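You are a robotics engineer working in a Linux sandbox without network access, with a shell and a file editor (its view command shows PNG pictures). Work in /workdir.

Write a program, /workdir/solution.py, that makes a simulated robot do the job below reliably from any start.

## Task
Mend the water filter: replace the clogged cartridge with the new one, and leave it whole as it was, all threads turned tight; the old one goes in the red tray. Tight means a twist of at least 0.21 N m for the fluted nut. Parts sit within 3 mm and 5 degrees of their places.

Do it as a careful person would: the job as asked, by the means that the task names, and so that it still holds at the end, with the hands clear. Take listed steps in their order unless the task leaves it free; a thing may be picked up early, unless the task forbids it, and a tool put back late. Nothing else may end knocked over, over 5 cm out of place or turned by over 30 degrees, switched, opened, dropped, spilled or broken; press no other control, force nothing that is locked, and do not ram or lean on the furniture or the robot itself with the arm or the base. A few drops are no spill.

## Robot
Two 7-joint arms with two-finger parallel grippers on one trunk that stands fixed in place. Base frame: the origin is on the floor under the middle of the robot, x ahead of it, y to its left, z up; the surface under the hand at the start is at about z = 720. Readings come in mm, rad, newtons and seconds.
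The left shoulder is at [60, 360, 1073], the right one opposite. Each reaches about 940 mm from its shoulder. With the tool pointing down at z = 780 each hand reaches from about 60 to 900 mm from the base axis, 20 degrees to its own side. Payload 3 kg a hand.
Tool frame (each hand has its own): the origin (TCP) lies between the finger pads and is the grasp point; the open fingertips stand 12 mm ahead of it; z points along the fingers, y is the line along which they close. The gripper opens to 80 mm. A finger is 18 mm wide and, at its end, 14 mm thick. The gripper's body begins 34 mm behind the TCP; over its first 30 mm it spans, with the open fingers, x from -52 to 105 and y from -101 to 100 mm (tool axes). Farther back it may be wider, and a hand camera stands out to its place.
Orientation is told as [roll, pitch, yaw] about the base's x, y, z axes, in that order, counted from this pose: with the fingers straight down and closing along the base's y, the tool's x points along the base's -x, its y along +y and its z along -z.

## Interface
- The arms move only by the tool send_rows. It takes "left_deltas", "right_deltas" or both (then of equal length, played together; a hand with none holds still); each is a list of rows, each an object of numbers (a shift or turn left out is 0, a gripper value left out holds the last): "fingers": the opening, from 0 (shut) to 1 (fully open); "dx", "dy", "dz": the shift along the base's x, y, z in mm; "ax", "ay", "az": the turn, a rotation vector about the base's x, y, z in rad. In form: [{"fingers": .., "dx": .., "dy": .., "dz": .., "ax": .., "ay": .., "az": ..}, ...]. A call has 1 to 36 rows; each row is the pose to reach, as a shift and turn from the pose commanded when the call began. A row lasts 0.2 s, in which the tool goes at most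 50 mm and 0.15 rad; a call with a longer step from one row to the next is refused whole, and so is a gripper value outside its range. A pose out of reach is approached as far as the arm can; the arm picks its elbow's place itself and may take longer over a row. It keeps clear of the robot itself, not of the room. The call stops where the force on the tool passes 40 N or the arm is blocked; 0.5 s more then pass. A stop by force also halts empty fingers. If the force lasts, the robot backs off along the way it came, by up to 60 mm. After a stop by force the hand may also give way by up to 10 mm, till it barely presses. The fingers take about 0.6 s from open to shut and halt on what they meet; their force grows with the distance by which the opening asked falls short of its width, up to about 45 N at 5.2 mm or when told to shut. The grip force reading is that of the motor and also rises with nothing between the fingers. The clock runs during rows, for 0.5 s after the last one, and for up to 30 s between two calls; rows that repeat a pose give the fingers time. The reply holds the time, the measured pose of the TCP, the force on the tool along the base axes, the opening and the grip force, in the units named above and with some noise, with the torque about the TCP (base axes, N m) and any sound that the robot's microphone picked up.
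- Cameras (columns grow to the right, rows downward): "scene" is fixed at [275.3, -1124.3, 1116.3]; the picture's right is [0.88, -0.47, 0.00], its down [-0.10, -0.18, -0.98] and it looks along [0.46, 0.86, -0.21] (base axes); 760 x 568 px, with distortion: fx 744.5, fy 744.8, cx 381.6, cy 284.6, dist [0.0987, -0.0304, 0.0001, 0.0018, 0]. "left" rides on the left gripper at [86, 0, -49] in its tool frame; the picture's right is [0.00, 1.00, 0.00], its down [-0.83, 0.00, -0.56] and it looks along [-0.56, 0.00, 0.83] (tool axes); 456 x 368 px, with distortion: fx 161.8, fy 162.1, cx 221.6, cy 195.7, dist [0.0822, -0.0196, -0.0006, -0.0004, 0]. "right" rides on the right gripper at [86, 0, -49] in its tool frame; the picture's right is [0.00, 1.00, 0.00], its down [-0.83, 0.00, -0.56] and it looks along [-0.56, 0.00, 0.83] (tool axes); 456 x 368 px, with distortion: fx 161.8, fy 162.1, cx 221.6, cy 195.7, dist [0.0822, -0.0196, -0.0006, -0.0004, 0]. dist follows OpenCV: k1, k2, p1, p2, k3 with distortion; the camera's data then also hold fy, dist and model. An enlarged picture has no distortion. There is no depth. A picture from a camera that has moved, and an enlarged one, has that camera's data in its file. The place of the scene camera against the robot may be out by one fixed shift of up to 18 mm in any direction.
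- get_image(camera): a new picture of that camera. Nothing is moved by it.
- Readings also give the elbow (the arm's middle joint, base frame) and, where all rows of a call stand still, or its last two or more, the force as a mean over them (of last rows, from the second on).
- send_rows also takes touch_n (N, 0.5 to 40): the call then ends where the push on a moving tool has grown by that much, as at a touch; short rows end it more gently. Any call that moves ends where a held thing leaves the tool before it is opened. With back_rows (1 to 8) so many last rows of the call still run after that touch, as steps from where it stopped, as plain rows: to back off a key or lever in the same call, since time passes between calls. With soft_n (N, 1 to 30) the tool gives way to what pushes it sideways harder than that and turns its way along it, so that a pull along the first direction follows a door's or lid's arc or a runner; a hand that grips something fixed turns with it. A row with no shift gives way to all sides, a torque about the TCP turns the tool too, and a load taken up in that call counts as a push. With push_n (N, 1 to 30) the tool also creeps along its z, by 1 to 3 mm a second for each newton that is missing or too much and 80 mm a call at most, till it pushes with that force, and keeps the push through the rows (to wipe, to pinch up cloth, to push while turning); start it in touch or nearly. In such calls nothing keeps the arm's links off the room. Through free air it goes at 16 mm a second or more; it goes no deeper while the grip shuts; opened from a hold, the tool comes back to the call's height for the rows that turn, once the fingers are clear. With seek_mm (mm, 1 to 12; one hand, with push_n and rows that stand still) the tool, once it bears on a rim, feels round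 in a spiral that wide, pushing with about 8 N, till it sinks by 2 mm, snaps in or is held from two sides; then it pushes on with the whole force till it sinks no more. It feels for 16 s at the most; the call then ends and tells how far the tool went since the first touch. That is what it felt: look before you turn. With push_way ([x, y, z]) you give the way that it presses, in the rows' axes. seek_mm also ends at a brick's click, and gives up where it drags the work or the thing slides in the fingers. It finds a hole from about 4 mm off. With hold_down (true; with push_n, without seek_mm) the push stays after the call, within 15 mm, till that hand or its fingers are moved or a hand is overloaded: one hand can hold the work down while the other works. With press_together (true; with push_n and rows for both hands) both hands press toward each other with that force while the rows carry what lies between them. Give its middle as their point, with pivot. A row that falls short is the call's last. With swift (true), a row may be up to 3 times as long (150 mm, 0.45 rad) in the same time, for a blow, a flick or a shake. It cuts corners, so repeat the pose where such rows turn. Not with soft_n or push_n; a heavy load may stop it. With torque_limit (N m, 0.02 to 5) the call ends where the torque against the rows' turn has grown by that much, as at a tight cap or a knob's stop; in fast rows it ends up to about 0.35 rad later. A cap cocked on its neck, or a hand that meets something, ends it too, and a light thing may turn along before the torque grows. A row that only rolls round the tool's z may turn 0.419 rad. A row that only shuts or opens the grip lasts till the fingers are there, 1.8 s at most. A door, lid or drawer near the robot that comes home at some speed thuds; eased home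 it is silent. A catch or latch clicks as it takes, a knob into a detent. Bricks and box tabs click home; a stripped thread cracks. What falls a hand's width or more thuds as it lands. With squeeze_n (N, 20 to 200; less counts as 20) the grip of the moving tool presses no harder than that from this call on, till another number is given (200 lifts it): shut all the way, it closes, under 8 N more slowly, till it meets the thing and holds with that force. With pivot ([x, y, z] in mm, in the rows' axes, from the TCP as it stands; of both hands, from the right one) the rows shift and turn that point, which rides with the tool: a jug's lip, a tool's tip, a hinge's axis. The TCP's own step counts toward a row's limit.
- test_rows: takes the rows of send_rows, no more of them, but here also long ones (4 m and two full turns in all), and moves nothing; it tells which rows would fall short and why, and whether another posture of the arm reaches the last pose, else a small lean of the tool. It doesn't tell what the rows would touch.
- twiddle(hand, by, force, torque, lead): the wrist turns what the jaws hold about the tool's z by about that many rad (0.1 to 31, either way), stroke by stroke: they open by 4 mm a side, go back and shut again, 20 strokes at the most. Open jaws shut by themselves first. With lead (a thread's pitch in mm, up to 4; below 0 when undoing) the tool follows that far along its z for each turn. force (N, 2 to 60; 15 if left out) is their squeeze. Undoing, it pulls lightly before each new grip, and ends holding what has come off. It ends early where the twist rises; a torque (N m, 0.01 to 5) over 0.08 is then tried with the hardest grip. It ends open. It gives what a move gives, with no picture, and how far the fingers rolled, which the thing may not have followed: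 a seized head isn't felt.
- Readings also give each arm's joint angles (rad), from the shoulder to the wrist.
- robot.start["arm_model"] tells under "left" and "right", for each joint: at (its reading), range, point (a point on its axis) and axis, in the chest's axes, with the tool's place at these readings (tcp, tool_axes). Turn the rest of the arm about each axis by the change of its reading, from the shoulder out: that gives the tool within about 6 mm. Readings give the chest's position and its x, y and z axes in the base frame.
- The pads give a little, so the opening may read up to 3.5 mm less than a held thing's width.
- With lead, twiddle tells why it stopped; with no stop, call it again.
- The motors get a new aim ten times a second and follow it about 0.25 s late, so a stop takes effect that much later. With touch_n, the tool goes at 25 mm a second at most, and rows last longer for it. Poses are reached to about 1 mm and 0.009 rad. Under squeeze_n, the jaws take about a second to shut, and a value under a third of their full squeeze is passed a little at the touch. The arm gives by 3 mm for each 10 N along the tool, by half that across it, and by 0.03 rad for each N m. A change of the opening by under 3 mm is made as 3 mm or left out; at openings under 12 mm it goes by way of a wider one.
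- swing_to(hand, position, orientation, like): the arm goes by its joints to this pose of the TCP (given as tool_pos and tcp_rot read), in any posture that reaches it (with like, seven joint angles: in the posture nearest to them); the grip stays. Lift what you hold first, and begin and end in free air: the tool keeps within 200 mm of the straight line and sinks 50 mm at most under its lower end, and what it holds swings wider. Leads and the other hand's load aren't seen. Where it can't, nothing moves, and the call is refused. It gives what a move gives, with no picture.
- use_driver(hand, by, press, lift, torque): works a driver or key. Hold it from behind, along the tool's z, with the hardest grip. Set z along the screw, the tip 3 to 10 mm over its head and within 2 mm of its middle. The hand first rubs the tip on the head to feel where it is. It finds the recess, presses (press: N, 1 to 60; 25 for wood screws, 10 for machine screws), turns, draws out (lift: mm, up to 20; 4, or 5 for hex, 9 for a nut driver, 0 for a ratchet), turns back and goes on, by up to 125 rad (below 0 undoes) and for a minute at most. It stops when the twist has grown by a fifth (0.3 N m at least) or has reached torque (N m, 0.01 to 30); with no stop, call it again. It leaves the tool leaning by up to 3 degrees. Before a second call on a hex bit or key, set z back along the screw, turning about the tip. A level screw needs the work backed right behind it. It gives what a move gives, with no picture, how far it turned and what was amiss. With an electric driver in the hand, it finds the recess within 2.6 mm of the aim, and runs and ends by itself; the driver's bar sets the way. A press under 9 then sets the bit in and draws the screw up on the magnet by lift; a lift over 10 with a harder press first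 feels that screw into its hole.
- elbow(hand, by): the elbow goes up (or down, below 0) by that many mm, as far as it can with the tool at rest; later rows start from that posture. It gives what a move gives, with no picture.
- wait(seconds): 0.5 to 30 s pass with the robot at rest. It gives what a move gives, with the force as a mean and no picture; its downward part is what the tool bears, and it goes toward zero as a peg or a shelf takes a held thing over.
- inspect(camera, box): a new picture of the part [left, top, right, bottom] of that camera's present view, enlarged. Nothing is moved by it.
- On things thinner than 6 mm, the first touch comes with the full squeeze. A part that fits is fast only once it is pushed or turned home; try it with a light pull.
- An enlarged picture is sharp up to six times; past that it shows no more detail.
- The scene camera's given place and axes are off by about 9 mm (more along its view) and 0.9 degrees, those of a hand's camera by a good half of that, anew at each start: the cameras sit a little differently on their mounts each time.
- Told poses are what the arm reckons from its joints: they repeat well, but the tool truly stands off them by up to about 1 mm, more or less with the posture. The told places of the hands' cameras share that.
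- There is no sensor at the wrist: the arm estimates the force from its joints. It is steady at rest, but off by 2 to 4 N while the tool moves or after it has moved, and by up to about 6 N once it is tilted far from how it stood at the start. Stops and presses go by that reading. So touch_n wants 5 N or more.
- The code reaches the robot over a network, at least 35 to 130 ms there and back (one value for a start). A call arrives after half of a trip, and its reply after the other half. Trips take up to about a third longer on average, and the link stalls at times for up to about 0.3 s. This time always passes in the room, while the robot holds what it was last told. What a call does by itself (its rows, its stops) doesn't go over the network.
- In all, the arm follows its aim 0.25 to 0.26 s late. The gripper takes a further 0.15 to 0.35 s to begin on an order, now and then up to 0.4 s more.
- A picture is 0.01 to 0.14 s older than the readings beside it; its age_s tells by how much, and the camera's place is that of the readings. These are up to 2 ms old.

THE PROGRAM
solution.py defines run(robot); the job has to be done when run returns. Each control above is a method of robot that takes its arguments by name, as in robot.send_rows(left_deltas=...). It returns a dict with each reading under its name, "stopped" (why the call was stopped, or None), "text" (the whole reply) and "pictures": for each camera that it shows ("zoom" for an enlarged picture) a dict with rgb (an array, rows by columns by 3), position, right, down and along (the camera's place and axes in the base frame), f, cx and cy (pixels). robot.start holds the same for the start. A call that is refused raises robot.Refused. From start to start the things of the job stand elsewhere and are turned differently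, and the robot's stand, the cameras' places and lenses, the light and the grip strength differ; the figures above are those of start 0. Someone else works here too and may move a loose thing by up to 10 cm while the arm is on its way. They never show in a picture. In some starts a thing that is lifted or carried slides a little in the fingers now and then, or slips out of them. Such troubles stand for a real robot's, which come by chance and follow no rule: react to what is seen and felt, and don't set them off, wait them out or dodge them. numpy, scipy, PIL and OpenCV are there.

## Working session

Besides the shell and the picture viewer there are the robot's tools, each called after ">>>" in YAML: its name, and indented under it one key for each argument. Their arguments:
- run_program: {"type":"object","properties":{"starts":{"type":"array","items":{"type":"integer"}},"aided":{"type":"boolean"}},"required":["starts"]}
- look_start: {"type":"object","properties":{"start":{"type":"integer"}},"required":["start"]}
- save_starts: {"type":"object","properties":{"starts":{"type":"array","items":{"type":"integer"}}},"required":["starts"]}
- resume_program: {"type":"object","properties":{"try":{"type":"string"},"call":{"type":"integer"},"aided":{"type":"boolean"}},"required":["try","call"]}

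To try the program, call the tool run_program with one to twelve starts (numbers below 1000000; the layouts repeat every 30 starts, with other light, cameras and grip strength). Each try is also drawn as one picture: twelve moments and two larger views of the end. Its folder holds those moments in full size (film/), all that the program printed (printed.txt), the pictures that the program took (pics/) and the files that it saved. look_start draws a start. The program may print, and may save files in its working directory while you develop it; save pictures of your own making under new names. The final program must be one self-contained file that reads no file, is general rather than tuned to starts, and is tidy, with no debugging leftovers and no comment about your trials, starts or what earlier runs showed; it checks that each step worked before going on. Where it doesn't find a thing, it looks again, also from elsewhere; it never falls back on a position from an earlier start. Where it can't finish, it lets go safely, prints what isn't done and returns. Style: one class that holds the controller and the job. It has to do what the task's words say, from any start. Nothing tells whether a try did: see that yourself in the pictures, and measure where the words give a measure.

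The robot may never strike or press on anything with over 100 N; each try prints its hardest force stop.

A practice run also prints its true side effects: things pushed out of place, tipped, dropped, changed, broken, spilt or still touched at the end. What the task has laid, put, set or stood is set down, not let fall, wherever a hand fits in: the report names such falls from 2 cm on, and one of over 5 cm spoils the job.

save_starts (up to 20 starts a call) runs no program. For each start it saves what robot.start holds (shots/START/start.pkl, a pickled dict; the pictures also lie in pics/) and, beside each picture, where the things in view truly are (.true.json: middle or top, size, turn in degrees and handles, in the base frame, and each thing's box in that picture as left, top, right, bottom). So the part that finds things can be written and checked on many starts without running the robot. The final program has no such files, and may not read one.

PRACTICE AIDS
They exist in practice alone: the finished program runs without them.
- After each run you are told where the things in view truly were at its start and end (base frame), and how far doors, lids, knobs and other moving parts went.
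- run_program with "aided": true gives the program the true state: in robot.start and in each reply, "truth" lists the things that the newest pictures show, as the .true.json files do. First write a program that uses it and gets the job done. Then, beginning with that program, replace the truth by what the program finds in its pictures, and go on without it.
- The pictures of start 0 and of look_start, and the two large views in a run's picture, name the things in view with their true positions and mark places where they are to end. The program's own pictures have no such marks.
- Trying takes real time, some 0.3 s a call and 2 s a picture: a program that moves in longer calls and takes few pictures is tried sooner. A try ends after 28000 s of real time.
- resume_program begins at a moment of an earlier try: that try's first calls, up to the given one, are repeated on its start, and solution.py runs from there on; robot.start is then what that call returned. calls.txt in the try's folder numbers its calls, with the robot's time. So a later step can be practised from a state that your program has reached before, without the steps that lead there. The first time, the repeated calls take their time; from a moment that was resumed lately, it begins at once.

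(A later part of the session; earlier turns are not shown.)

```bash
                if there > 0:
                    best = np.maximum(best, np.minimum(there, self.margins(taker, name, spots, UP, (pitch, 0))))
        elif abs(axis[1]) < 0.1 and axis[0] > -0.1:
            for pitch in np.radians(settings.stood) - min(np.arccos(axis[2]), np.pi / 2):
                best = np.maximum(best, self.margins(hand, name, spots, axis, (pitch, 0)))
        return best

    def plan(self, name, site):
        """A part's next move: to the site if one grip can do that, else to where the next move gets further."""
        if self.held:
            grips = [self.held.grip]
        else:
            part = self.parts.get(name) or SimpleNamespace(spot=self.base + SEATS[name] * UP, axis=UP)
            best = {}
            for grip in sorted(self.grips(name, part), key=lambda grip: grip.margin):
                best[grip.hand, grip.start[0], tuple(grip.ends)] = grip
            grips = list(best.values())
        moves = []

        def weigh(grip, where, spots, worth, ends):
            for end in ends:
                margins = self.margins(grip.hand, name, spots, grip.axis, end, where == "rod")
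                merit = np.where(margins > 0, worth + margins + grip.margin, -np.inf)
                if np.isfinite(merit).any():
                    moves.append(SimpleNamespace(grip=grip, site=where, spot=spots[merit.argmax()],
                                                 angles=np.array(end), merit=merit.max()))

        fitting = np.radians(GRIPS[name].rod)
        for grip in grips:
            if site != "table" and grip.axis[2] > 0.9:
                spots, worth = self.final_spots(name, site)
                ends = [end for end in grip.ends if site == "tray" or (end[1] == 0 and np.isclose(end[0], fitting).any())]
                weigh(grip, site, spots, worth - 20 * abs(grip.ends[0][0] - fitting[0]), ends)
        if not moves:
            prospects = {}
            for grip in grips:
                key = (grip.hand, *np.round(grip.axis, 2))
                if key not in prospects:
                    spots, worth = self.parking_spots(name, grip.axis)
                    onward = self.onward(grip.hand, name, spots, grip.axis)
                    far = np.maximum(np.hypot(*from_shoulder(grip.hand, spots).T[:2]) - 680, 0)
                    prospects[key] = spots, worth - 0.1 * far + np.where(onward > 0, 300 + onward, 0) + 400 * grip.axis[2]
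                spots, worth = prospects[key]
                weigh(grip, "table", spots, worth - 20 * abs(grip.ends[0][0] - fitting[0] * (name in self.stack)), grip.ends)
        if not moves:
            raise RuntimeError(f"no hand can move the {LABELS[name]}")
        return max(moves, key=lambda move: move.merit)

    # ---- Handling ----

    def has_load(self):
        return abs(self.gap(self.held.grip.hand) - self.held.width) < 6

    def check_load(self):
        if not self.has_load():
            raise RuntimeError(f"the {LABELS[self.held.name]} is not in the fingers")

    def reach_for(self, name, hand, angles):
        """Looks at a part and brings the open fingers round it. Returns its foot, axis and width."""
        if name in self.stack:
            base = self.view_rod(hand, angles)
            foot = self.sight_on_rod(hand, name, SEATS[name] - 3, SEATS[name] + 12)
            if foot is None:
                foot = self.sight_on_rod(hand, name, SEATS[name] - 3, ROD_TOP)
            if foot is None:
                self.stack.remove(name)
                raise RuntimeError(f"the {LABELS[name]} is not on the rod")
            part = SimpleNamespace(spot=foot, axis=UP)
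            top = max(base[2] + ROD_TOP, self.top_of(name, part))
        else:
            self.sight_part(hand, name, angles)
            part = self.parts[name]
            top = self.top_of(name, part)
        offset, width = grip_point(name, part.axis @ turn(bearing(hand, part.spot) * UP), angles[0])
        tcp = beside(hand, part.spot, offset)
        self.move(hand, np.r_[tcp[:2], max(top + 22, tcp[2] + 10)], angles, 80, opening_for(name, width), within=0.4)
        on_shoulder = name == "cap" and part.axis[2] > 0.9
        if self.feel_down(hand, tcp, 4 * on_shoulder, speed=12 if on_shoulder else 25) > 2:
            raise RuntimeError(f"the hand met something over the {LABELS[name]}")
        if on_shoulder:
            self.move(hand, np.r_[tcp[:2], self.pose(hand)[0][2] + 1], speed=10)
        return part.spot + foot_offset(name, part.axis), part.axis, width

    def take(self, name, grip):
        """Grips a part, unscrewing it if need be, and lifts it clear."""
        hand = grip.hand
        foot, axis, width = self.reach_for(name, hand, grip.start)
        offset = foot - self.pose(hand)[0]
        self.placed.pop(name, None)
        if name == "nut" and name in self.stack:
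            self.unscrew(hand)
        else:
            self.set_fingers(hand, 0, squeeze_n=30)
        position, tool = self.pose(hand)
        self.held = SimpleNamespace(name=name, grip=grip, width=width,
                                    foot=offset @ tool, axis=axis @ tool, taken_axis=axis @ tool)
        self.parts.pop(name, None)
        self.stack = [other for other in self.stack if other != name]
        self.check_load()
        self.rise(hand, position[2] + 10, speed=15)
        self.rise(hand, self.cruise_height(hand, grip.start), speed=70)
        self.check_load()

    def unscrew(self, hand):
        for _ in range(5):
            reply = self.call("twiddle", hand=hand, by=-31, force=25, torque=1.0, lead=-THREAD_PITCH)
            if "come off" in (reply["stopped"] or ""):
                return
        raise RuntimeError("the nut did not come off")

    def run_down(self, hand):
        """Turns the nut down its thread until it bears on the housing."""
        for _ in range(4):
            if self.call("twiddle", hand=hand, by=31, force=20, torque=0.18, lead=THREAD_PITCH)["stopped"]:
                return
        raise RuntimeError("the nut did not run down its thread")

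    def tighten(self, hand):
        """Gives the nut its last twist, bearing down on it so that the filter doesn't turn along."""
        self.reach_for("nut", hand, np.zeros(2))
        self.set_fingers(hand, 0, squeeze_n=200)
        self.call("send_rows", **{f"{hand}_deltas": [{"dz": -1.5, "az": -0.005}, {"dz": -3.0, "az": -0.01}]})
        rows = [{"az": -0.02 * k} for k in range(1, 37)]
        stopped = self.call("send_rows", **{f"{hand}_deltas": rows}, torque_limit=TIGHTENING_TORQUE)["stopped"]
        self.let_go(hand, opening_for("nut", GRIPS["nut"].width), self.base[2] + ROD_TOP + 5)
        if not stopped:
            raise RuntimeError("the nut did not become tight")

    def let_go(self, hand, opening, top):
        """Opens the fingers and draws them up past the height top."""
        self.set_fingers(hand, opening)
        self.held = None
        self.rise(hand, top + 22, speed=50)

    def set_down(self, name, move):
        """Sets the held part down on the table or in the tray."""
        hand, spot = move.grip.hand, move.spot
        self.travel(hand, beside(hand, spot, grip_point(name, move.grip.axis, move.angles[0])[0]) + 45 * UP, move.angles)
        self.check_load()
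        ring = spot + (size_of(name)[0] + 6) * level(bearing(hand, spot) + np.radians(np.arange(80, 281, 10)))
        pic = self.look(hand, mask_load=False)
        seen = in_view(pic, ring)
        if (colour_at(pic, "red" if move.site == "tray" else "table", ring)[seen] < 0.5).sum() > 0.4 * len(ring):
            raise RuntimeError(f"the place for the {LABELS[name]} is not as it was")
        angles = self.gauge_load(move.angles)
        position = self.pose(hand)[0]
        tool = tool_at(hand, position, angles)
        tcp = np.r_[position[:2], spot[2] + depth_below(name, tool @ self.held.axis) - tool[2] @ self.held.foot]
        self.move(hand, tcp + 12 * UP, angles, speed=50)
        height = self.feel_down(hand, tcp, 7)
        self.check_load()
        if height > 8:
            raise RuntimeError(f"something is in the way of the {LABELS[name]}")
        self.note(name, tcp + tool @ self.held.foot, turn(bearing(hand, position) * UP) @ move.grip.axis)
        self.let_go(hand, opening_for(name, self.held.width), self.top_of(name, self.parts[name]))
        self.sight_part(hand, name, move.angles)

    def thread_on(self, name, move):
        """Lowers the held part over the rod onto its seat; the nut is screwed on."""
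        hand, angles = move.grip.hand, move.angles
        seat = THREAD_START if name == "nut" else SEATS[name]
        for _ in range(4):
            aside = beside(hand, self.base, (-10 - 50 * np.sin(angles[0]), -65 * SIDES[hand], 0))
            self.travel(hand, np.r_[aside[:2], self.cruise_height(hand, angles)], angles)
            self.check_load()
            base = self.sight_base(hand)
            angles = self.gauge_load(move.angles)
            tcp = base + seat * UP - tool_at(hand, base, angles) @ self.held.foot
            above = tcp + (ROD_TOP + 8 - seat) * UP
            self.move(hand, above + 5 * UP, angles, speed=100)
            self.move(hand, above, angles, speed=30, within=0.3)
            height = self.feel_down(hand, tcp, 4)
            self.check_load()
            if height < 3:
                break
            self.move(hand, above + 5 * UP, speed=30)
        else:
            raise RuntimeError(f"the {LABELS[name]} does not go over the rod")
        opening = opening_for(name, self.held.width)
        self.held = None
        self.stack.append(name)
        if name == "nut":
            self.run_down(hand)
        self.let_go(hand, opening, base[2] + ROD_TOP + 10)
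        if name == "nut":
            self.tighten(hand)
        base = self.view_rod(hand, move.angles)
        foot = self.sight_on_rod(hand, name, SEATS[name] - 3, SEATS[name] + 12)
        if foot is None or abs(foot[2] - base[2] - SEATS[name]) > 2.5:
            raise RuntimeError(f"the {LABELS[name]} is not on its seat")

    # ---- The job ----

    def get_clear(self):
        """After a setback: keeps a part that is still held, opens empty fingers, and lifts the hand."""
        hand = self.working
        if self.held and not self.has_load():
            self.held = None
        if hand:
            if not self.carries(hand):
                self.set_fingers(hand, min(80, max(self.gap(hand) + 10, 50)))
            self.glide(hand, self.pulled_in(hand, np.r_[self.pose(hand)[0][:2], max(
                self.pose(hand)[0][2], self.cruise_height(hand, self.angles(hand)))], self.angles(hand)), speed=50)

    def take_stock(self):
        """Checks the filter and every loose part that has a known place."""
        self.find_base()
        for name, part in list(self.parts.items()):
            with contextlib.suppress(RuntimeError):
                self.sight_part(self.nearer_hand(part.spot), name, np.zeros(2))
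            if name not in self.parts:
                self.placed.pop(name, None)

    def advance(self, name, site):
        """One move of a part toward the rod, the table or the tray."""
        for other in LABELS:
            if other not in self.stack + list(self.parts) and not self.held:
                self.search(other)
        move = self.plan(name, site)
        if not self.held:
            self.take(name, move.grip)
        (self.thread_on if move.site == "rod" else self.set_down)(name, move)
        if move.grip.axis[2] > 0.9:
            self.placed[name] = move.site

    def mend(self):
        self.find_base()
        for hand in sorted(SIDES, key=lambda hand: hand != self.working):
            self.calibrate(hand)
        for name, site in STEPS:
            for _ in range(10):
                try:
                    self.advance(name, site)
                except RuntimeError:
                    self.get_clear()
                    self.take_stock()
                if self.placed.get(name) == site:
                    break
            else:
                raise RuntimeError(f"the {LABELS[name]} did not get to the {site}")
        self.park(self.working)


def run(robot):
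    FilterRepair(robot).mend()
E
sed -i 's/^import itertools$/import contextlib\nimport itertools/' vis.py
cat > plan_test.py <<'E'
from pk import *
from kin import truth
from scipy.spatial.transform import Rotation as Rot
def startpics(s):
    d=pickle.load(open(f'/workdir/shots/{s}/start.pkl','rb')); o=[]
    for h in('left','right'):
        p=dict(d['pictures'][h]); K=np.array([[p['f'],0,p['cx']],[0,p['fy'],p['cy']],[0,0,1]]); K2=K.copy(); K2[1,1]=p['f']
        p['rgb']=cv2.undistort(p['rgb'],K,p['dist'],None,K2)
        o.append(V.make_picture(p,np.array(d[h+'_tool_pos']),Rot.from_euler('xyz',d[h+'_tcp_rot']).as_matrix()@V.FINGERS_DOWN,V.hand_boxes(80),np.zeros(6)))
    return o
def world(s):
    T=truth(s); j=V.FilterRepair.__new__(V.FilterRepair)
    j.grid=V.table_grid(V.WORK_CENTRE,V.WORK_HALF,5); j.pics=startpics(s)
    j.bare=np.any([(V.colour_at(p,'table',j.grid)>.5)&V.in_view(p,j.grid) for p in j.pics],axis=0)
    f=lambda n,k='centre':np.r_[T[n][k][:2],720.]
    j.base=f('fluted nut'); j.spout=np.radians(T['fluted nut']['yaw']+40); j.tray=(f('scrap','top'),np.radians(T['scrap']['yaw']))
    j.stack=['base','old','cap','housing','nut']; j.parts={'new':NS(spot=f('new cartridge'),axis=V.UP)}; j.held=None; j.placed={}
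    return j
def step(j,name,site,out):
    for _ in range(6):
        m=j.plan(name,site); g=m.grip
        j.stack=[n for n in j.stack if n!=name]; j.parts.pop(name,None)
        if m.site=='rod': j.stack.append(name)
        else: j.parts[name]=NS(spot=m.spot,axis=V.turn(V.bearing(g.hand,m.spot)*V.UP)@g.axis)
        mm=j.margins(g.hand,name,m.spot[None],g.axis,m.angles,m.site=='rod')[0]
        d=np.degrees(np.r_[g.start,m.angles]).round().astype(int)
        out.append(f"{name[:3]}>{m.site[:2]}:{g.hand[0].upper()}{d[0]}"+(f"s{d[1]}" if d[1] else '')+(f">{d[2]}" if d[2]!=d[0] else '')+(f"e{d[3]}" if d[3] else '')+(f"m{min(g.margin,mm):.0f}" if min(g.margin,mm)<20 else ''))
        if g.axis[2]>.9:
            j.placed[name]=m.site
            if m.site==site: return
    raise RuntimeError('loop')
if __name__=='__main__':
  for s in range(30):
    j=world(s); out=[]; t=time.time(); feet=j.grid.reshape(-1,3)
    sc=np.max([V.disc_score(p,feet) for p in j.pics],axis=0); far=np.linalg.norm(feet-j.base,axis=1)>60
    out.append(f"disc {sc[~far].max():.2f}/{sc[far].max():.2f} {np.linalg.norm(feet[(sc*~far).argmax()]-j.base):.0f}")
    try:
      for name,site in V.STEPS: step(j,name,site,out)
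    except RuntimeError as e: out.append('FAIL '+str(e))
    print(s,' '.join(out),round(time.time()-t,1),flush=True)
E
python plan_test.py
```

```text
0 disc 0.94/0.48 3 nut>ta:L0 hou>ta:L0 cap>ta:L0 old>tr:R45 new>ro:L45 cap>ro:L0 hou>ro:L0 nut>ro:L0 5.5
1 disc 0.93/0.59 12 nut>ta:R0 hou>ta:R0 cap>ta:L0 old>tr:R45 new>ro:L45 cap>ro:L0 hou>ro:L0 nut>ro:R0 9.2
2 disc 0.95/0.73 7 nut>ta:L0 hou>ta:L0 cap>ta:L0 old>tr:R40m8 new>ta:L15m10 new>ro:R40m8 cap>ro:L0 hou>ro:L0 nut>ro:L0 4.7
3 disc 0.91/0.71 6 nut>ta:R0 hou>ta:R0 cap>ta:R0 old>tr:L45 new>ro:L45 cap>ro:R0 hou>ro:R0 nut>ro:R0 8.5
4 disc 0.91/0.73 15 nut>ta:L0 hou>ta:L0 cap>ta:L0 old>tr:L45 new>ro:L45 cap>ro:L0 hou>ro:L0 nut>ro:L0 5.3
5 disc 0.95/0.64 5 nut>ta:L0 hou>ta:L0 cap>ta:L0 old>tr:L45 new>ta:L25m6 new>ro:L40 cap>ro:L0 hou>ro:L0 nut>ro:L0 5.2
6 disc 0.91/0.67 3 nut>ta:L0 hou>ta:L0 cap>ta:L0 old>tr:L45 new>ro:L45 cap>ro:L0 hou>ro:L0 nut>ro:L0 5.5
7 disc 0.96/0.70 5 nut>ta:R0 hou>ta:R0 cap>ta:L0 old>tr:R40m16 new>ro:L45m14 cap>ro:L0 hou>ro:R0 nut>ro:R0 8.4
8 disc 0.94/0.67 21 nut>ta:R0 hou>ta:R10 cap>ta:R0 old>tr:R45 new>ro:L45 cap>ro:R0 hou>ro:R10 nut>ro:R0 7.4
9 disc 0.97/0.80 6 nut>ta:L0 hou>ta:L10 cap>ta:L0 old>tr:L40 new>ro:R45m17 cap>ro:L0 hou>ro:L10 nut>ro:L0 5.6
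10 disc 0.89/0.57 15 nut>ta:L0 hou>ta:L10 cap>ta:L0 old>tr:R40m20 new>ro:L45 cap>ro:L0 hou>ro:L10 nut>ro:L0 4.4
11 disc 0.91/0.70 13 nut>ta:R0 hou>ta:R10 cap>ta:R0 old>tr:R40m3 new>ro:L40 cap>ro:R0 hou>ro:L10 nut>ro:R0 9.6
12 disc 0.95/0.39 2 nut>ta:R0 hou>ta:R0 cap>ta:R0 old>ta:L45 old>tr:R35 new>ro:L45 cap>ro:R0 hou>ro:R0 nut>ro:R0 5.5
13 disc 0.92/0.65 10 nut>ta:R0s150m9 hou>ta:R10 cap>ta:R0s150m8 old>tr:R45 new>ro:L40 cap>ro:R0m8 hou>ro:R10 nut>ro:R0m9 5.5
14 disc 0.90/0.66 5 nut>ta:L0 hou>ta:L0 cap>ta:L0 old>tr:R45m18 new>ro:R45m18 cap>ro:L0 hou>ro:L0 nut>ro:L0 7.1
15 disc 0.95/0.55 1 nut>ta:L0 hou>ta:R0 cap>ta:L0 old>tr:R40m5 new>ro:L45 cap>ro:L0 hou>ro:R0 nut>ro:L0 9.3
16 disc 0.90/0.78 22 nut>ta:L0 hou>ta:R10 cap>ta:L0 old>ta:L40 old>tr:R35 new>ro:L45 cap>ro:L0 hou>ro:L0 nut>ro:L0 6.0
17 disc 0.96/0.72 10 nut>ta:L0 hou>ta:R0 cap>ta:R0 old>tr:L45 new>ro:L45 cap>ro:R0 hou>ro:R0 nut>ro:L0 8.5
18 disc 0.96/0.93 11 nut>ta:L0 hou>ta:R0 cap>ta:L0 old>tr:R40 new>ro:R45 cap>ro:L0 hou>ro:L0 nut>ro:L0 10.2
19 disc 0.91/0.54 4 nut>ta:L0 hou>ta:L0 cap>ta:L0 old>tr:R40 new>ro:L45 cap>ro:L0 hou>ro:L0 nut>ro:L0 5.5
20 disc 0.95/0.66 12 nut>ta:L0 hou>ta:L10 cap>ta:L0 old>tr:R45 new>ro:R45 cap>ro:L0 hou>ro:L10 nut>ro:L0 6.7
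21 disc 0.96/0.50 5 nut>ta:R0 hou>ta:R0 cap>ta:L0 old>tr:R40 new>ro:R45 cap>ro:L0 hou>ro:L0 nut>ro:R0 10.0
22 disc 0.94/0.60 11 nut>ta:L0 hou>ta:L0 cap>ta:L0 old>ta:L45 old>tr:R45 new>ro:L45 cap>ro:L0 hou>ro:L0 nut>ro:L0 4.0
23 disc 0.95/0.60 4 nut>ta:L0 hou>ta:R10 cap>ta:L0 old>tr:R45m7 new>ro:L45 cap>ro:L0 hou>ro:L0 nut>ro:L0 9.8
24 disc 0.97/0.74 8 nut>ta:R0 hou>ta:R10 cap>ta:L0 old>tr:R45 new>ro:L45 cap>ro:L0 hou>ro:L0 nut>ro:R0 8.9
25 disc 0.96/0.73 14 nut>ta:L0 hou>ta:L10 cap>ta:R0 old>tr:L45 new>ro:L40 cap>ro:R0 hou>ro:L10 nut>ro:L0 9.4
26 disc 0.93/0.62 4 nut>ta:L0 hou>ta:R0 cap>ta:L0 old>tr:R45 new>ro:L45 cap>ro:L0 hou>ro:R0 nut>ro:L0 8.1
27 disc 0.94/0.89 9 nut>ta:L0 hou>ta:L0 cap>ta:L0 old>tr:L45 new>ro:L40 cap>ro:L0 hou>ro:L0 nut>ro:L0 5.2
28 disc 0.96/0.63 9 nut>ta:L0 hou>ta:L0 cap>ta:L0 old>tr:L45 new>ro:L45 cap>ro:L0 hou>ro:L0 nut>ro:L0 4.7
29 disc 0.94/0.50 6 nut>ta:R0 hou>ta:L0 cap>ta:L0 old>tr:R40m0 new>ro:L40 cap>ro:L0 hou>ro:L0 nut>ro:R0 7.1
```

```bash
cd /workdir; cat build.sh; wc -l dev/*.py; cat dev/job.py
```

```text
#!/bin/bash
cd /workdir
if [ "$1" = final ]; then cat dev/vis.py dev/job.py > solution.py; else cat dev/vis.py dev/job.py dev/debug.py $2 > solution.py; fi
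python -m py_compile solution.py && wc -l solution.py
    54 dev/base.py
    24 dev/collect1.py
   125 dev/debug.py
    15 dev/dims.py
    21 dev/e1.py
    41 dev/e2.py
    32 dev/e3.py
    36 dev/e4.py
    31 dev/e5.py
    18 dev/e6.py
   802 dev/job.py
   598 dev/job_v1.py
    47 dev/kin.py
    17 dev/off.py
    14 dev/pk.py
    40 dev/plan_test.py
    25 dev/rect.py
    15 dev/t1.py
    14 dev/t2.py
    21 dev/t3.py
    26 dev/t4.py
    20 dev/t5.py
   390 dev/vis.py
    86 dev/vis2.py
   342 dev/vis_old.py
   339 dev/vis_v1.py
  3193 total


SIDES = {"left": 1, "right": -1}
FINGERS_DOWN = np.diag([-1.0, 1.0, -1.0])
ROW_TIME = 0.2
ROD_TOP = 164.0
THREAD_START = 159.5
THREAD_PITCH = 1.25
TIGHTENING_TORQUE = 0.42
CRUISE = TABLE + 178
TRAY_FLOOR = 4.0
LABELS = {"nut": "fluted nut", "housing": "housing", "cap": "sealing cap",
          "old": "clogged cartridge", "new": "new cartridge"}
STEPS = [("nut", "table"), ("housing", "table"), ("cap", "table"), ("old", "tray"),
         ("new", "rod"), ("cap", "rod"), ("housing", "rod"), ("nut", "rod")]

# Standing, a part is held with the fingertips `tips` over its foot, where it is `width` wide. Lying, it is
# carried at `balance` along its axis, and stood up by its `end` (place and width). The hand's pitches
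# (degrees) are those for the rod, for the table, and for setting the part down after standing it up.
GRIPS = {
    "nut": SimpleNamespace(tips=3, width=30, play=18, balance=11, end=(17, 30), rod=[0], table=[0, 25], stood=[32]),
    "cap": SimpleNamespace(tips=10, width=24, play=8, balance=4.5, end=(15, 38), rod=[0], table=[0], stood=[32]),
    "housing": SimpleNamespace(tips=109.5, width=34, play=18, balance=72, end=(124, 34),
                               rod=[0, 10, 20], table=[0, 10, 20, 30], stood=[32, 45, 55]),
    "old": SimpleNamespace(tips=62, width=44, play=18, balance=42, end=(77, 44),
                           rod=[45, 40], table=[0, 15, 25, 35, 40, 45], stood=[32, 40, 45]),
}
GRIPS["new"] = GRIPS["old"]

# Where both hands look from for an overview: how far ahead, and how far to the left for each.
OVERVIEWS = [(640, (200, -250)), (720, (60, -100)), (560, (380, -450))]
# The hand's offset from the filter (outward, sideways, up), its pitch and its spin (degrees).
CALIBRATION_VIEWS = [((-20, 35, 235), 0, -70), ((-10, 0, 205), 0, 0), ((-20, -30, 235), 0, 80),
                     ((-30, 0, 240), 0, 150), ((-30, 0, 260), 0, 0), ((-45, 30, 230), 40, 0)]
# Boxes in the tool frame: palm, palm's back, cable box, camera and flange.
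HAND_BULK = [((-23, -102, -50), (23, 102, -34)), ((-32, -102, -105), (32, 102, -50)),
             ((-52, -25, -95), (0, 25, -55)), ((30, -22, -100), (114, 22, -58)), ((-55, -55, -260), (55, 55, -105))]
# Balls along the forearm: distance back from the wrist, offset toward the trunk, and radius.
FOREARM = np.array([(0, 0, 58), (0, 78, 56), (60, 92, 42), (120, 80, 44), (180, 45, 56), (240, 0, 62), (310, 0, 62)])


def attitude(heading, pitch, spin):
    """Tool axes (columns) of a hand spun about its fingers, pitched outward and then turned to heading."""
    angles = np.stack(np.broadcast_arrays(spin, -pitch, heading), -1)
    return Rotation.from_euler("zyz", angles).as_matrix() @ FINGERS_DOWN


def from_shoulder(hand, point):
    return point - np.array([60.0, 360.0 * SIDES[hand], 1073.0])


def bearing(hand, point):
    offset = from_shoulder(hand, point)
    return np.arctan2(offset[..., 1], offset[..., 0])


def beside(hand, point, offset):
    """A point shifted outward from the hand's shoulder, to the left of that line, and upward."""
    heading = bearing(hand, point)
    return point + offset[0] * level(heading) + offset[1] * level(heading + np.pi / 2) + offset[2] * UP


def tool_at(hand, tcp, angles):
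    """The fingers always stay in the upright plane through the shoulder, which keeps the arm in it too."""
    return attitude(bearing(hand, tcp), *angles)


def wound(hand, spin):
    """The same spin, counted the way that the last joint can reach it."""
    middle = -SIDES[hand] * np.pi / 4
    return middle + (spin - middle + np.pi) % (2 * np.pi) - np.pi


def arm_posture(hand, tcp, pitch):
    """The wrist's place, the direction up the forearm, and the reach (mm) left outward and inward."""
    upper, fore = 326.6, 392.8
    wrist = beside(hand, tcp, (-207 * np.sin(pitch) - 88 * np.cos(pitch), 0, 207 * np.cos(pitch) - 88 * np.sin(pitch)))
    stretch = np.linalg.norm(from_shoulder(hand, wrist), axis=-1)
    at_wrist = np.arccos(np.clip((fore ** 2 + stretch ** 2 - upper ** 2) / (2 * fore * stretch), -1, 1))
    slope = np.arcsin(from_shoulder(hand, wrist)[..., 2] / stretch) - at_wrist - 0.21
    back = -np.cos(slope)[..., None] * level(bearing(hand, tcp)) - np.sin(slope)[..., None] * UP
    bend = pitch - np.pi / 2 - slope
    return wrist, back, upper + fore - stretch, np.minimum(stretch - 330, 450 * (0.576 - bend))


def hand_bulk(opening):
    return np.sort(np.array(hand_boxes(opening)[1:] + HAND_BULK), axis=1)


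def hand_hang(angles, opening):
    """How far the hand's lowest point lies under the TCP."""
    return -(hand_bulk(opening) * attitude(0.0, *angles)[2]).min(1).sum(1).min()


def arm_room(hand, tcp, angles, opening, balls):
    """For each TCP, the distance (mm) from hand and forearm to the nearest ball (x, y, z, radius)."""
    local = (balls[:, :3] - tcp[:, None]) @ tool_at(hand, tcp, angles)
    gaps = [np.linalg.norm(local - np.clip(local, low, high), axis=2) for low, high in hand_bulk(opening)]
    wrist, back, _, _ = arm_posture(hand, tcp, angles[0])
    inward = level(bearing(hand, tcp) - SIDES[hand] * np.pi / 2)
    gaps += [np.linalg.norm(balls[:, :3] - (wrist + along * back + aside * inward)[:, None], axis=2) - radius - 8
             for along, aside, radius in FOREARM]
    return (np.min(gaps, axis=0) - balls[:, 3]).min(1)


def size_of(name):
    return max(ring[0] for ring in SHAPES[name]), max(ring[2] for ring in SHAPES[name])


def balls_along(points, radius):
    return np.c_[points, np.full(len(points), radius)]


def part_balls(name, foot, axis):
    radius, height = size_of(name)
    inset = min(radius, height) / 2
    return balls_along(foot + np.outer(np.linspace(inset, height - inset, int(height // 25) + 1), axis), radius)


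def foot_offset(name, axis):
    """From the spot on the floor under a resting part's balance point to its foot."""
    return np.r_[-GRIPS[name].balance * axis[:2], depth_below(name, axis)]


def grip_point(name, axis, pitch):
    """The TCP's offset from a resting part's spot, and the part's width there. Here x points outward."""
    grip, diameter = GRIPS[name], 2 * size_of(name)[0]
    if abs(axis[2]) > 0.9:
        tips, width = (grip.tips, grip.width) if axis[2] > 0 else (4, diameter)
        return np.array([-6.5 * np.sin(pitch), 0, tips + 12 * np.cos(pitch) + 9 * abs(np.sin(pitch))]), width
    station, width = grip.end if pitch < 0 else (grip.balance, diameter)
    return foot_offset(name, axis) + station * axis + (3.5 + 12 * max(pitch, 0)) * UP, width


def opening_for(name, width):
    return width + (GRIPS[name].play if width == GRIPS[name].width else 18)


class FilterRepair:
    """Takes the water filter apart, swaps its cartridge and builds it up again.

    A step that goes wrong raises RuntimeError; the job then takes stock afresh and tries again.
    A hand's angles are its pitch (outward from straight down) and its spin about the fingers.
    """

    def __init__(self, robot):
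        self.robot = robot
        self.reading = dict(robot.start)
        self.lenses = {hand: self.read_lens(hand) for hand in SIDES}
        self.mount_errors = {hand: np.zeros(6) for hand in SIDES}
        self.grid = table_grid(WORK_CENTRE, WORK_HALF, 5)
        self.bare = self.base = self.spout = self.tray = self.held = self.working = None
        self.stack = ["base", "old", "cap", "housing", "nut"]
        self.parts = {}
        self.placed = {}

    # ---- Moving ----

    def call(self, control, **arguments):
        reply = getattr(self.robot, control)(**arguments)
        self.reading.update(reply)
        return reply

    def pose(self, hand):
        rotation = Rotation.from_euler("xyz", self.reading[f"{hand}_tcp_rot"]).as_matrix()
        return np.array(self.reading[f"{hand}_tool_pos"], float), rotation @ FINGERS_DOWN

    def gap(self, hand):
        return self.reading[f"{hand}_finger_gap"]

    def angles(self, hand):
        position, tool = self.pose(hand)
        local = turn(-bearing(hand, position) * UP) @ tool
        joints = self.reading[f"{hand}_joint angles"]
        spin, rough = np.arctan2(-local[1, 0], local[1, 1]), SIDES[hand] * (joints[6] + joints[4] * np.cos(joints[5]))
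        return np.array([np.arctan2(local[0, 2], -local[2, 2]), spin + 2 * np.pi * round((rough - spin) / (2 * np.pi))])

    def glide(self, hand, goal, angles=None, speed=150, opening=None, **limits):
        """Moves in a straight line. Returns why the move was stopped, or None."""
        (start, tool), first = self.pose(hand), self.angles(hand)
        swing = np.zeros(2) if angles is None else angles - first
        askew = Rotation.from_matrix(tool @ tool_at(hand, start, first).T).as_rotvec()
        sweep = np.linalg.norm(swing) + abs(bearing(hand, goal) - bearing(hand, start)) + np.linalg.norm(askew)
        count = int(max(np.linalg.norm(goal - start) / (speed * ROW_TIME), sweep / 0.13)) + 1
        for batch in np.array_split(np.arange(1, count + 1) / count, int(max(count / 35, sweep / 2.6)) + 1):
            position, tool = self.pose(hand)
            rows = []
            for share in [*batch, batch[-1]]:
                tcp = start + share * (goal - start)
                turned = tool if angles is None else turn((1 - share) * askew) @ tool_at(hand, tcp, first + share * swing)
                step = np.r_[tcp - position, Rotation.from_matrix(turned @ tool.T).as_rotvec()]
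                rows.append(dict(zip(("dx", "dy", "dz", "ax", "ay", "az"), step.tolist())))
            if opening is not None:
                rows[0]["fingers"] = opening / 80
            stopped = self.call("send_rows", **{f"{hand}_deltas": rows}, **limits)["stopped"]
            if stopped:
                return stopped
        return None

    def move(self, hand, goal, angles=None, speed=150, opening=None, within=5.0):
        """A move through free air, corrected until the hand is there."""
        for _ in range(3):
            stopped = self.glide(hand, goal, angles, speed, opening)
            if stopped or "leant on" in self.reading["text"]:
                raise RuntimeError(f"a move of the {hand} hand failed ({stopped or 'the arm met something'})")
            miss = np.linalg.norm(self.pose(hand)[0] - goal)
            if miss < within:
                break
        if miss > max(within, 3.0):
            raise RuntimeError(f"the {hand} hand fell short of its goal")

    def feel_down(self, hand, goal, beyond, speed=15):
        """Lowers the hand to goal, or a little beyond, until it touches. Returns its height over goal."""
        for force in (6, 10):
            stopped = self.glide(hand, goal - beyond * UP, speed=speed, touch_n=force)
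            height = self.pose(hand)[0][2] - goal[2]
            if height < 2 or "left the tool" in (stopped or ""):
                break
        return height

    def set_fingers(self, hand, opening, **limits):
        self.call("send_rows", **{f"{hand}_deltas": [{"fingers": opening / 80}] * 2}, **limits)

    def carries(self, hand):
        return self.held is not None and self.held.grip.hand == hand

    def cruise_height(self, hand, angles):
        """Height at which the hand and its load pass over everything."""
        hang = hand_hang(angles, 80)
        if self.carries(hand):
            tool = attitude(0.0, *angles)
            hang = max(hang, depth_below(self.held.name, tool @ self.held.axis) - tool[2] @ self.held.foot)
        return CRUISE + hang

    def pulled_in(self, hand, goal, angles):
        """The goal, drawn toward the shoulder as far as the arm's length requires."""
        while arm_posture(hand, goal, angles[0])[2] < 5 and np.hypot(*from_shoulder(hand, goal)[:2]) > 400:
            goal = beside(hand, goal, (-2, 0, 0))
        return goal

    def rise(self, hand, height, speed=80):
        position = self.pose(hand)[0]
        if position[2] < height - 1:
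            self.move(hand, self.pulled_in(hand, np.r_[position[:2], height], self.angles(hand)), speed=speed)

    def travel(self, hand, goal, angles, opening=None):
        """Up, across and down, with the other hand out of the way."""
        if self.working not in (None, hand):
            self.park(self.working)
        self.working = hand
        goal, now = self.pulled_in(hand, goal, angles), self.angles(hand)
        if np.linalg.norm((goal - self.pose(hand)[0])[:2]) > 10 or np.abs(now - angles).max() > 0.1:
            height = max(self.cruise_height(hand, now), self.cruise_height(hand, angles))
            self.rise(hand, height)
            self.move(hand, self.pulled_in(hand, np.r_[goal[:2], max(goal[2], height)], angles), angles, opening=opening)
            if goal[2] > height:
                return
        self.move(hand, goal, angles, speed=100, opening=opening)

    def park(self, hand):
        """Draws a hand back, high over its own side. A load keeps its attitude."""
        self.working = hand
        pitch = self.angles(hand)[0] if self.carries(hand) else 0.0
        self.travel(hand, np.array([520.0 + 100 * max(pitch, 0), 400.0 * SIDES[hand], 1080.0]), np.array([pitch, 0.0]))
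        self.working = None

    # ---- Looking ----

    def read_lens(self, hand):
        """A hand camera's data, with its told place in the tool frame."""
        raw = self.call("get_image", camera=hand)["pictures"][hand]
        tcp, tool = self.pose(hand)
        return SimpleNamespace(
            eye=(raw["position"] - tcp) @ tool, axes=np.array([raw["right"], raw["down"], raw["along"]]) @ tool,
            f=raw["f"], centre=np.array([raw["cx"], raw["cy"]]), bend=raw.get("dist", [0, 0])[:2],
            size=np.array(raw["rgb"].shape[1::-1]))

    def frame(self, hand, tcp, tool, middle, radius):
        """The box round a ball in the camera's view, or None if its middle is out of view."""
        lens = self.lenses[hand]
        local = lens.axes @ ((middle - tcp) @ tool - lens.eye) - self.mount_errors[hand][:3]
        if local[2] < 0.45 * np.linalg.norm(local):
            return None
        slope = local[:2] / local[2]
        square = slope @ slope
        pixel = lens.centre + lens.f * slope * (1 + lens.bend[0] * square + lens.bend[1] * square ** 2)
        if (pixel < 5).any() or (pixel > lens.size - 5).any():
            return None
        half = np.minimum(lens.size / lens.size[1] * max(30, lens.f * radius / local[2]), lens.size / 2)
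< truncated lines 322-551 >
... yield SimpleNamespace(hand=hand, start=np.array(start), ends=ends, axis=then, margin=margin)

    def final_spots(self, name, site):
        """Where a part may end on the rod or in the tray, and how good each place is."""
        if site == "rod":
            return self.base[None] + SEATS[name] * UP, np.zeros(1)
        shifts = list(itertools.product((-34, -17, 0, 17, 34), (-14, 0, 14)))
        return self.in_tray(shifts) + TRAY_FLOOR * UP, -0.25 * np.linalg.norm(shifts, axis=1)

    def parking_spots(self, name, axis):
        """Bare places for a part, and how good each is: roomy, near, and out of the cartridges' way."""
        radius, height = size_of(name)
        bare = cv2.morphologyEx(self.bare.astype(np.uint8), cv2.MORPH_CLOSE, np.ones((3, 3)))
        space = 5 * cv2.distanceTransform(np.pad(bare, 1), cv2.DIST_L2, 3)[1:-1, 1:-1][::3, ::3].ravel()
        spots, balls = self.grid[::3, ::3].reshape(-1, 3), self.obstacles(name, False)
        space = np.minimum(space, (np.linalg.norm(spots[:, None, :2] - balls[:, :2], axis=2) - balls[:, 3]).min(1))
        space -= radius if abs(axis[2]) > 0.9 else max(radius, GRIPS[name].balance)
        distance = np.linalg.norm(spots - self.base, axis=1)
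        usable = (space > 8) & (distance < 700)
        spots, worth = spots[usable], (0.5 * np.minimum(space, 60) - 0.04 * distance)[usable]
        if name not in CARTRIDGES and self.placed.get("new") != "rod":
            places = [self.base + SEATS["old"] * UP] + [self.parts[n].spot for n in CARTRIDGES if n in self.parts]
            angles, room = np.radians([45, 0]), np.full(len(spots), 30.0)
            balls = (spots[:, None] + part_balls(name, np.zeros(3), UP)[-1:, :3])[:, 0]
            for hand, place in itertools.product(SIDES, places):
                tcp = beside(hand, place[None], grip_point("new", UP, angles[0])[0])
                if arm_posture(hand, tcp, angles[0])[2] > 0:
                    room = np.minimum(room, [arm_room(hand, tcp, angles, 62, np.r_[ball, radius][None])[0]
                                             if np.linalg.norm(ball - place) < 450 else 30 for ball in balls])
            worth += room
        return spots, worth

    def onward(self, hand, name, spots, axis):
        """The margin of the move that would follow if a part were set down at each of the spots."""
        settings, best = GRIPS[name], np.full(len(spots), -1.0)
        if axis[2] > 0.9:
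            site = "tray" if name == "old" else "rod"
            for taker, pitch in itertools.product(SIDES, np.radians(settings.table if name == "old" else settings.rod)):
                there = self.margins(taker, name, self.final_spots(name, site)[0], UP, (pitch, 0), site == "rod").max()
                if there > 0:
                    best = np.maximum(best, np.minimum(there, self.margins(taker, name, spots, UP, (pitch, 0))))
        elif abs(axis[1]) < 0.1 and axis[0] > -0.1:
            for pitch in np.radians(settings.stood) - min(np.arccos(axis[2]), np.pi / 2):
                best = np.maximum(best, self.margins(hand, name, spots, axis, (pitch, 0)))
        return best

    def plan(self, name, site):
        """A part's next move: to the site if one grip can do that, else to where the next move gets further."""
        if self.held:
            grips = [self.held.grip]
        else:
            part = self.parts.get(name) or SimpleNamespace(spot=self.base + SEATS[name] * UP, axis=UP)
            best = {}
            for grip in sorted(self.grips(name, part), key=lambda grip: grip.margin):
                best[grip.hand, grip.start[0], tuple(grip.ends)] = grip
            grips = list(best.values())
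        moves = []

        def weigh(grip, where, spots, worth, ends):
            for end in ends:
                margins = self.margins(grip.hand, name, spots, grip.axis, end, where == "rod")
                merit = np.where(margins > 0, worth + margins + grip.margin, -np.inf)
                if np.isfinite(merit).any():
                    moves.append(SimpleNamespace(grip=grip, site=where, spot=spots[merit.argmax()],
                                                 angles=np.array(end), merit=merit.max()))

        fitting = np.radians(GRIPS[name].rod)
        for grip in grips:
            if site != "table" and grip.axis[2] > 0.9:
                spots, worth = self.final_spots(name, site)
                ends = [end for end in grip.ends if site == "tray" or (end[1] == 0 and np.isclose(end[0], fitting).any())]
                weigh(grip, site, spots, worth - 20 * abs(grip.ends[0][0] - fitting[0]), ends)
        if not moves:
            prospects = {}
            for grip in grips:
                key = (grip.hand, *np.round(grip.axis, 2))
                if key not in prospects:
                    spots, worth = self.parking_spots(name, grip.axis)
                    onward = self.onward(grip.hand, name, spots, grip.axis)
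                    far = np.maximum(np.hypot(*from_shoulder(grip.hand, spots).T[:2]) - 680, 0)
                    prospects[key] = spots, worth - 0.1 * far + np.where(onward > 0, 300 + onward, 0) + 400 * grip.axis[2]
                spots, worth = prospects[key]
                weigh(grip, "table", spots, worth - 20 * abs(grip.ends[0][0] - fitting[0] * (name in self.stack)), grip.ends)
        if not moves:
            raise RuntimeError(f"no hand can move the {LABELS[name]}")
        return max(moves, key=lambda move: move.merit)

    # ---- Handling ----

    def has_load(self):
        return abs(self.gap(self.held.grip.hand) - self.held.width) < 6

    def check_load(self):
        if not self.has_load():
            raise RuntimeError(f"the {LABELS[self.held.name]} is not in the fingers")

    def reach_for(self, name, hand, angles):
        """Looks at a part and brings the open fingers round it. Returns its foot, axis and width."""
        if name in self.stack:
            base = self.view_rod(hand, angles)
            foot = self.sight_on_rod(hand, name, SEATS[name] - 3, SEATS[name] + 12)
            if foot is None:
                foot = self.sight_on_rod(hand, name, SEATS[name] - 3, ROD_TOP)
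            if foot is None:
                self.stack.remove(name)
                raise RuntimeError(f"the {LABELS[name]} is not on the rod")
            part = SimpleNamespace(spot=foot, axis=UP)
            top = max(base[2] + ROD_TOP, self.top_of(name, part))
        else:
            self.sight_part(hand, name, angles)
            part = self.parts[name]
            top = self.top_of(name, part)
        offset, width = grip_point(name, part.axis @ turn(bearing(hand, part.spot) * UP), angles[0])
        tcp = beside(hand, part.spot, offset)
        self.move(hand, np.r_[tcp[:2], max(top + 22, tcp[2] + 10)], angles, 80, opening_for(name, width), within=0.4)
        on_shoulder = name == "cap" and part.axis[2] > 0.9
        if self.feel_down(hand, tcp, 4 * on_shoulder, speed=12 if on_shoulder else 25) > 2:
            raise RuntimeError(f"the hand met something over the {LABELS[name]}")
        if on_shoulder:
            self.move(hand, np.r_[tcp[:2], self.pose(hand)[0][2] + 1], speed=10)
        return part.spot + foot_offset(name, part.axis), part.axis, width

    def take(self, name, grip):
        """Grips a part, unscrewing it if need be, and lifts it clear."""
        hand = grip.hand
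        foot, axis, width = self.reach_for(name, hand, grip.start)
        offset = foot - self.pose(hand)[0]
        self.placed.pop(name, None)
        if name == "nut" and name in self.stack:
            self.unscrew(hand)
        else:
            self.set_fingers(hand, 0, squeeze_n=30)
        position, tool = self.pose(hand)
        self.held = SimpleNamespace(name=name, grip=grip, width=width,
                                    foot=offset @ tool, axis=axis @ tool, taken_axis=axis @ tool)
        self.parts.pop(name, None)
        self.stack = [other for other in self.stack if other != name]
        self.check_load()
        self.rise(hand, position[2] + 10, speed=15)
        self.rise(hand, self.cruise_height(hand, grip.start), speed=70)
        self.check_load()

    def unscrew(self, hand):
        for _ in range(5):
            reply = self.call("twiddle", hand=hand, by=-31, force=25, torque=1.0, lead=-THREAD_PITCH)
            if "come off" in (reply["stopped"] or ""):
                return
        raise RuntimeError("the nut did not come off")

    def run_down(self, hand):
        """Turns the nut down its thread until it bears on the housing."""
        for _ in range(4):
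            if self.call("twiddle", hand=hand, by=31, force=20, torque=0.18, lead=THREAD_PITCH)["stopped"]:
                return
        raise RuntimeError("the nut did not run down its thread")

    def tighten(self, hand):
        """Gives the nut its last twist, bearing down on it so that the filter doesn't turn along."""
        self.reach_for("nut", hand, np.zeros(2))
        self.set_fingers(hand, 0, squeeze_n=200)
        self.call("send_rows", **{f"{hand}_deltas": [{"dz": -1.5, "az": -0.005}, {"dz": -3.0, "az": -0.01}]})
        rows = [{"az": -0.02 * k} for k in range(1, 37)]
        stopped = self.call("send_rows", **{f"{hand}_deltas": rows}, torque_limit=TIGHTENING_TORQUE)["stopped"]
        self.let_go(hand, opening_for("nut", GRIPS["nut"].width), self.base[2] + ROD_TOP + 5)
        if not stopped:
            raise RuntimeError("the nut did not become tight")

    def let_go(self, hand, opening, top):
        """Opens the fingers and draws them up past the height top."""
        self.set_fingers(hand, opening)
        self.held = None
        self.rise(hand, top + 22, speed=50)

    def set_down(self, name, move):
        """Sets the held part down on the table or in the tray."""
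        hand, spot = move.grip.hand, move.spot
        self.travel(hand, beside(hand, spot, grip_point(name, move.grip.axis, move.angles[0])[0]) + 45 * UP, move.angles)
        self.check_load()
        ring = spot + (size_of(name)[0] + 6) * level(bearing(hand, spot) + np.radians(np.arange(80, 281, 10)))
        pic = self.look(hand, mask_load=False)
        seen = in_view(pic, ring)
        if (colour_at(pic, "red" if move.site == "tray" else "table", ring)[seen] < 0.5).sum() > 0.4 * len(ring):
            raise RuntimeError(f"the place for the {LABELS[name]} is not as it was")
        angles = self.gauge_load(move.angles)
        position = self.pose(hand)[0]
        tool = tool_at(hand, position, angles)
        tcp = np.r_[position[:2], spot[2] + depth_below(name, tool @ self.held.axis) - tool[2] @ self.held.foot]
        self.move(hand, tcp + 12 * UP, angles, speed=50)
        height = self.feel_down(hand, tcp, 7)
        self.check_load()
        if height > 8:
            raise RuntimeError(f"something is in the way of the {LABELS[name]}")
        self.note(name, tcp + tool @ self.held.foot, turn(bearing(hand, position) * UP) @ move.grip.axis)
        self.let_go(hand, opening_for(name, self.held.width), self.top_of(name, self.parts[name]))
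        self.sight_part(hand, name, move.angles)

    def thread_on(self, name, move):
        """Lowers the held part over the rod onto its seat; the nut is screwed on."""
        hand, angles = move.grip.hand, move.angles
        seat = THREAD_START if name == "nut" else SEATS[name]
        for _ in range(4):
            aside = beside(hand, self.base, (-10 - 50 * np.sin(angles[0]), -65 * SIDES[hand], 0))
            self.travel(hand, np.r_[aside[:2], self.cruise_height(hand, angles)], angles)
            self.check_load()
            base = self.sight_base(hand)
            angles = self.gauge_load(move.angles)
            tcp = base + seat * UP - tool_at(hand, base, angles) @ self.held.foot
            above = tcp + (ROD_TOP + 8 - seat) * UP
            self.move(hand, above + 5 * UP, angles, speed=100)
            self.move(hand, above, angles, speed=30, within=0.3)
            height = self.feel_down(hand, tcp, 4)
            self.check_load()
            if height < 3:
                break
            self.move(hand, above + 5 * UP, speed=30)
        else:
            raise RuntimeError(f"the {LABELS[name]} does not go over the rod")
        opening = opening_for(name, self.held.width)
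        self.held = None
        self.stack.append(name)
        if name == "nut":
            self.run_down(hand)
        self.let_go(hand, opening, base[2] + ROD_TOP + 10)
        if name == "nut":
            self.tighten(hand)
        base = self.view_rod(hand, move.angles)
        foot = self.sight_on_rod(hand, name, SEATS[name] - 3, SEATS[name] + 12)
        if foot is None or abs(foot[2] - base[2] - SEATS[name]) > 2.5:
            raise RuntimeError(f"the {LABELS[name]} is not on its seat")

    # ---- The job ----

    def get_clear(self):
        """After a setback: keeps a part that is still held, opens empty fingers, and lifts the hand."""
        hand = self.working
        if self.held and not self.has_load():
            self.held = None
        if hand:
            if not self.carries(hand):
                self.set_fingers(hand, min(80, max(self.gap(hand) + 10, 50)))
            self.glide(hand, self.pulled_in(hand, np.r_[self.pose(hand)[0][:2], max(
                self.pose(hand)[0][2], self.cruise_height(hand, self.angles(hand)))], self.angles(hand)), speed=50)

    def take_stock(self):
        """Checks the filter and every loose part that has a known place."""
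        self.find_base()
        for name, part in list(self.parts.items()):
            with contextlib.suppress(RuntimeError):
                self.sight_part(self.nearer_hand(part.spot), name, np.zeros(2))
            if name not in self.parts:
                self.placed.pop(name, None)

    def advance(self, name, site):
        """One move of a part toward the rod, the table or the tray."""
        for other in LABELS:
            if other not in self.stack + list(self.parts) and not self.held:
                self.search(other)
        move = self.plan(name, site)
        if not self.held:
            self.take(name, move.grip)
        (self.thread_on if move.site == "rod" else self.set_down)(name, move)
        if move.grip.axis[2] > 0.9:
            self.placed[name] = move.site

    def mend(self):
        self.find_base()
        for hand in sorted(SIDES, key=lambda hand: hand != self.working):
            self.calibrate(hand)
        for name, site in STEPS:
            for _ in range(10):
                try:
                    self.advance(name, site)
                except RuntimeError:
                    self.get_clear()
                    self.take_stock()
                if self.placed.get(name) == site:
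                    break
            else:
                raise RuntimeError(f"the {LABELS[name]} did not get to the {site}")
        self.park(self.working)


def run(robot):
    FilterRepair(robot).mend()
```

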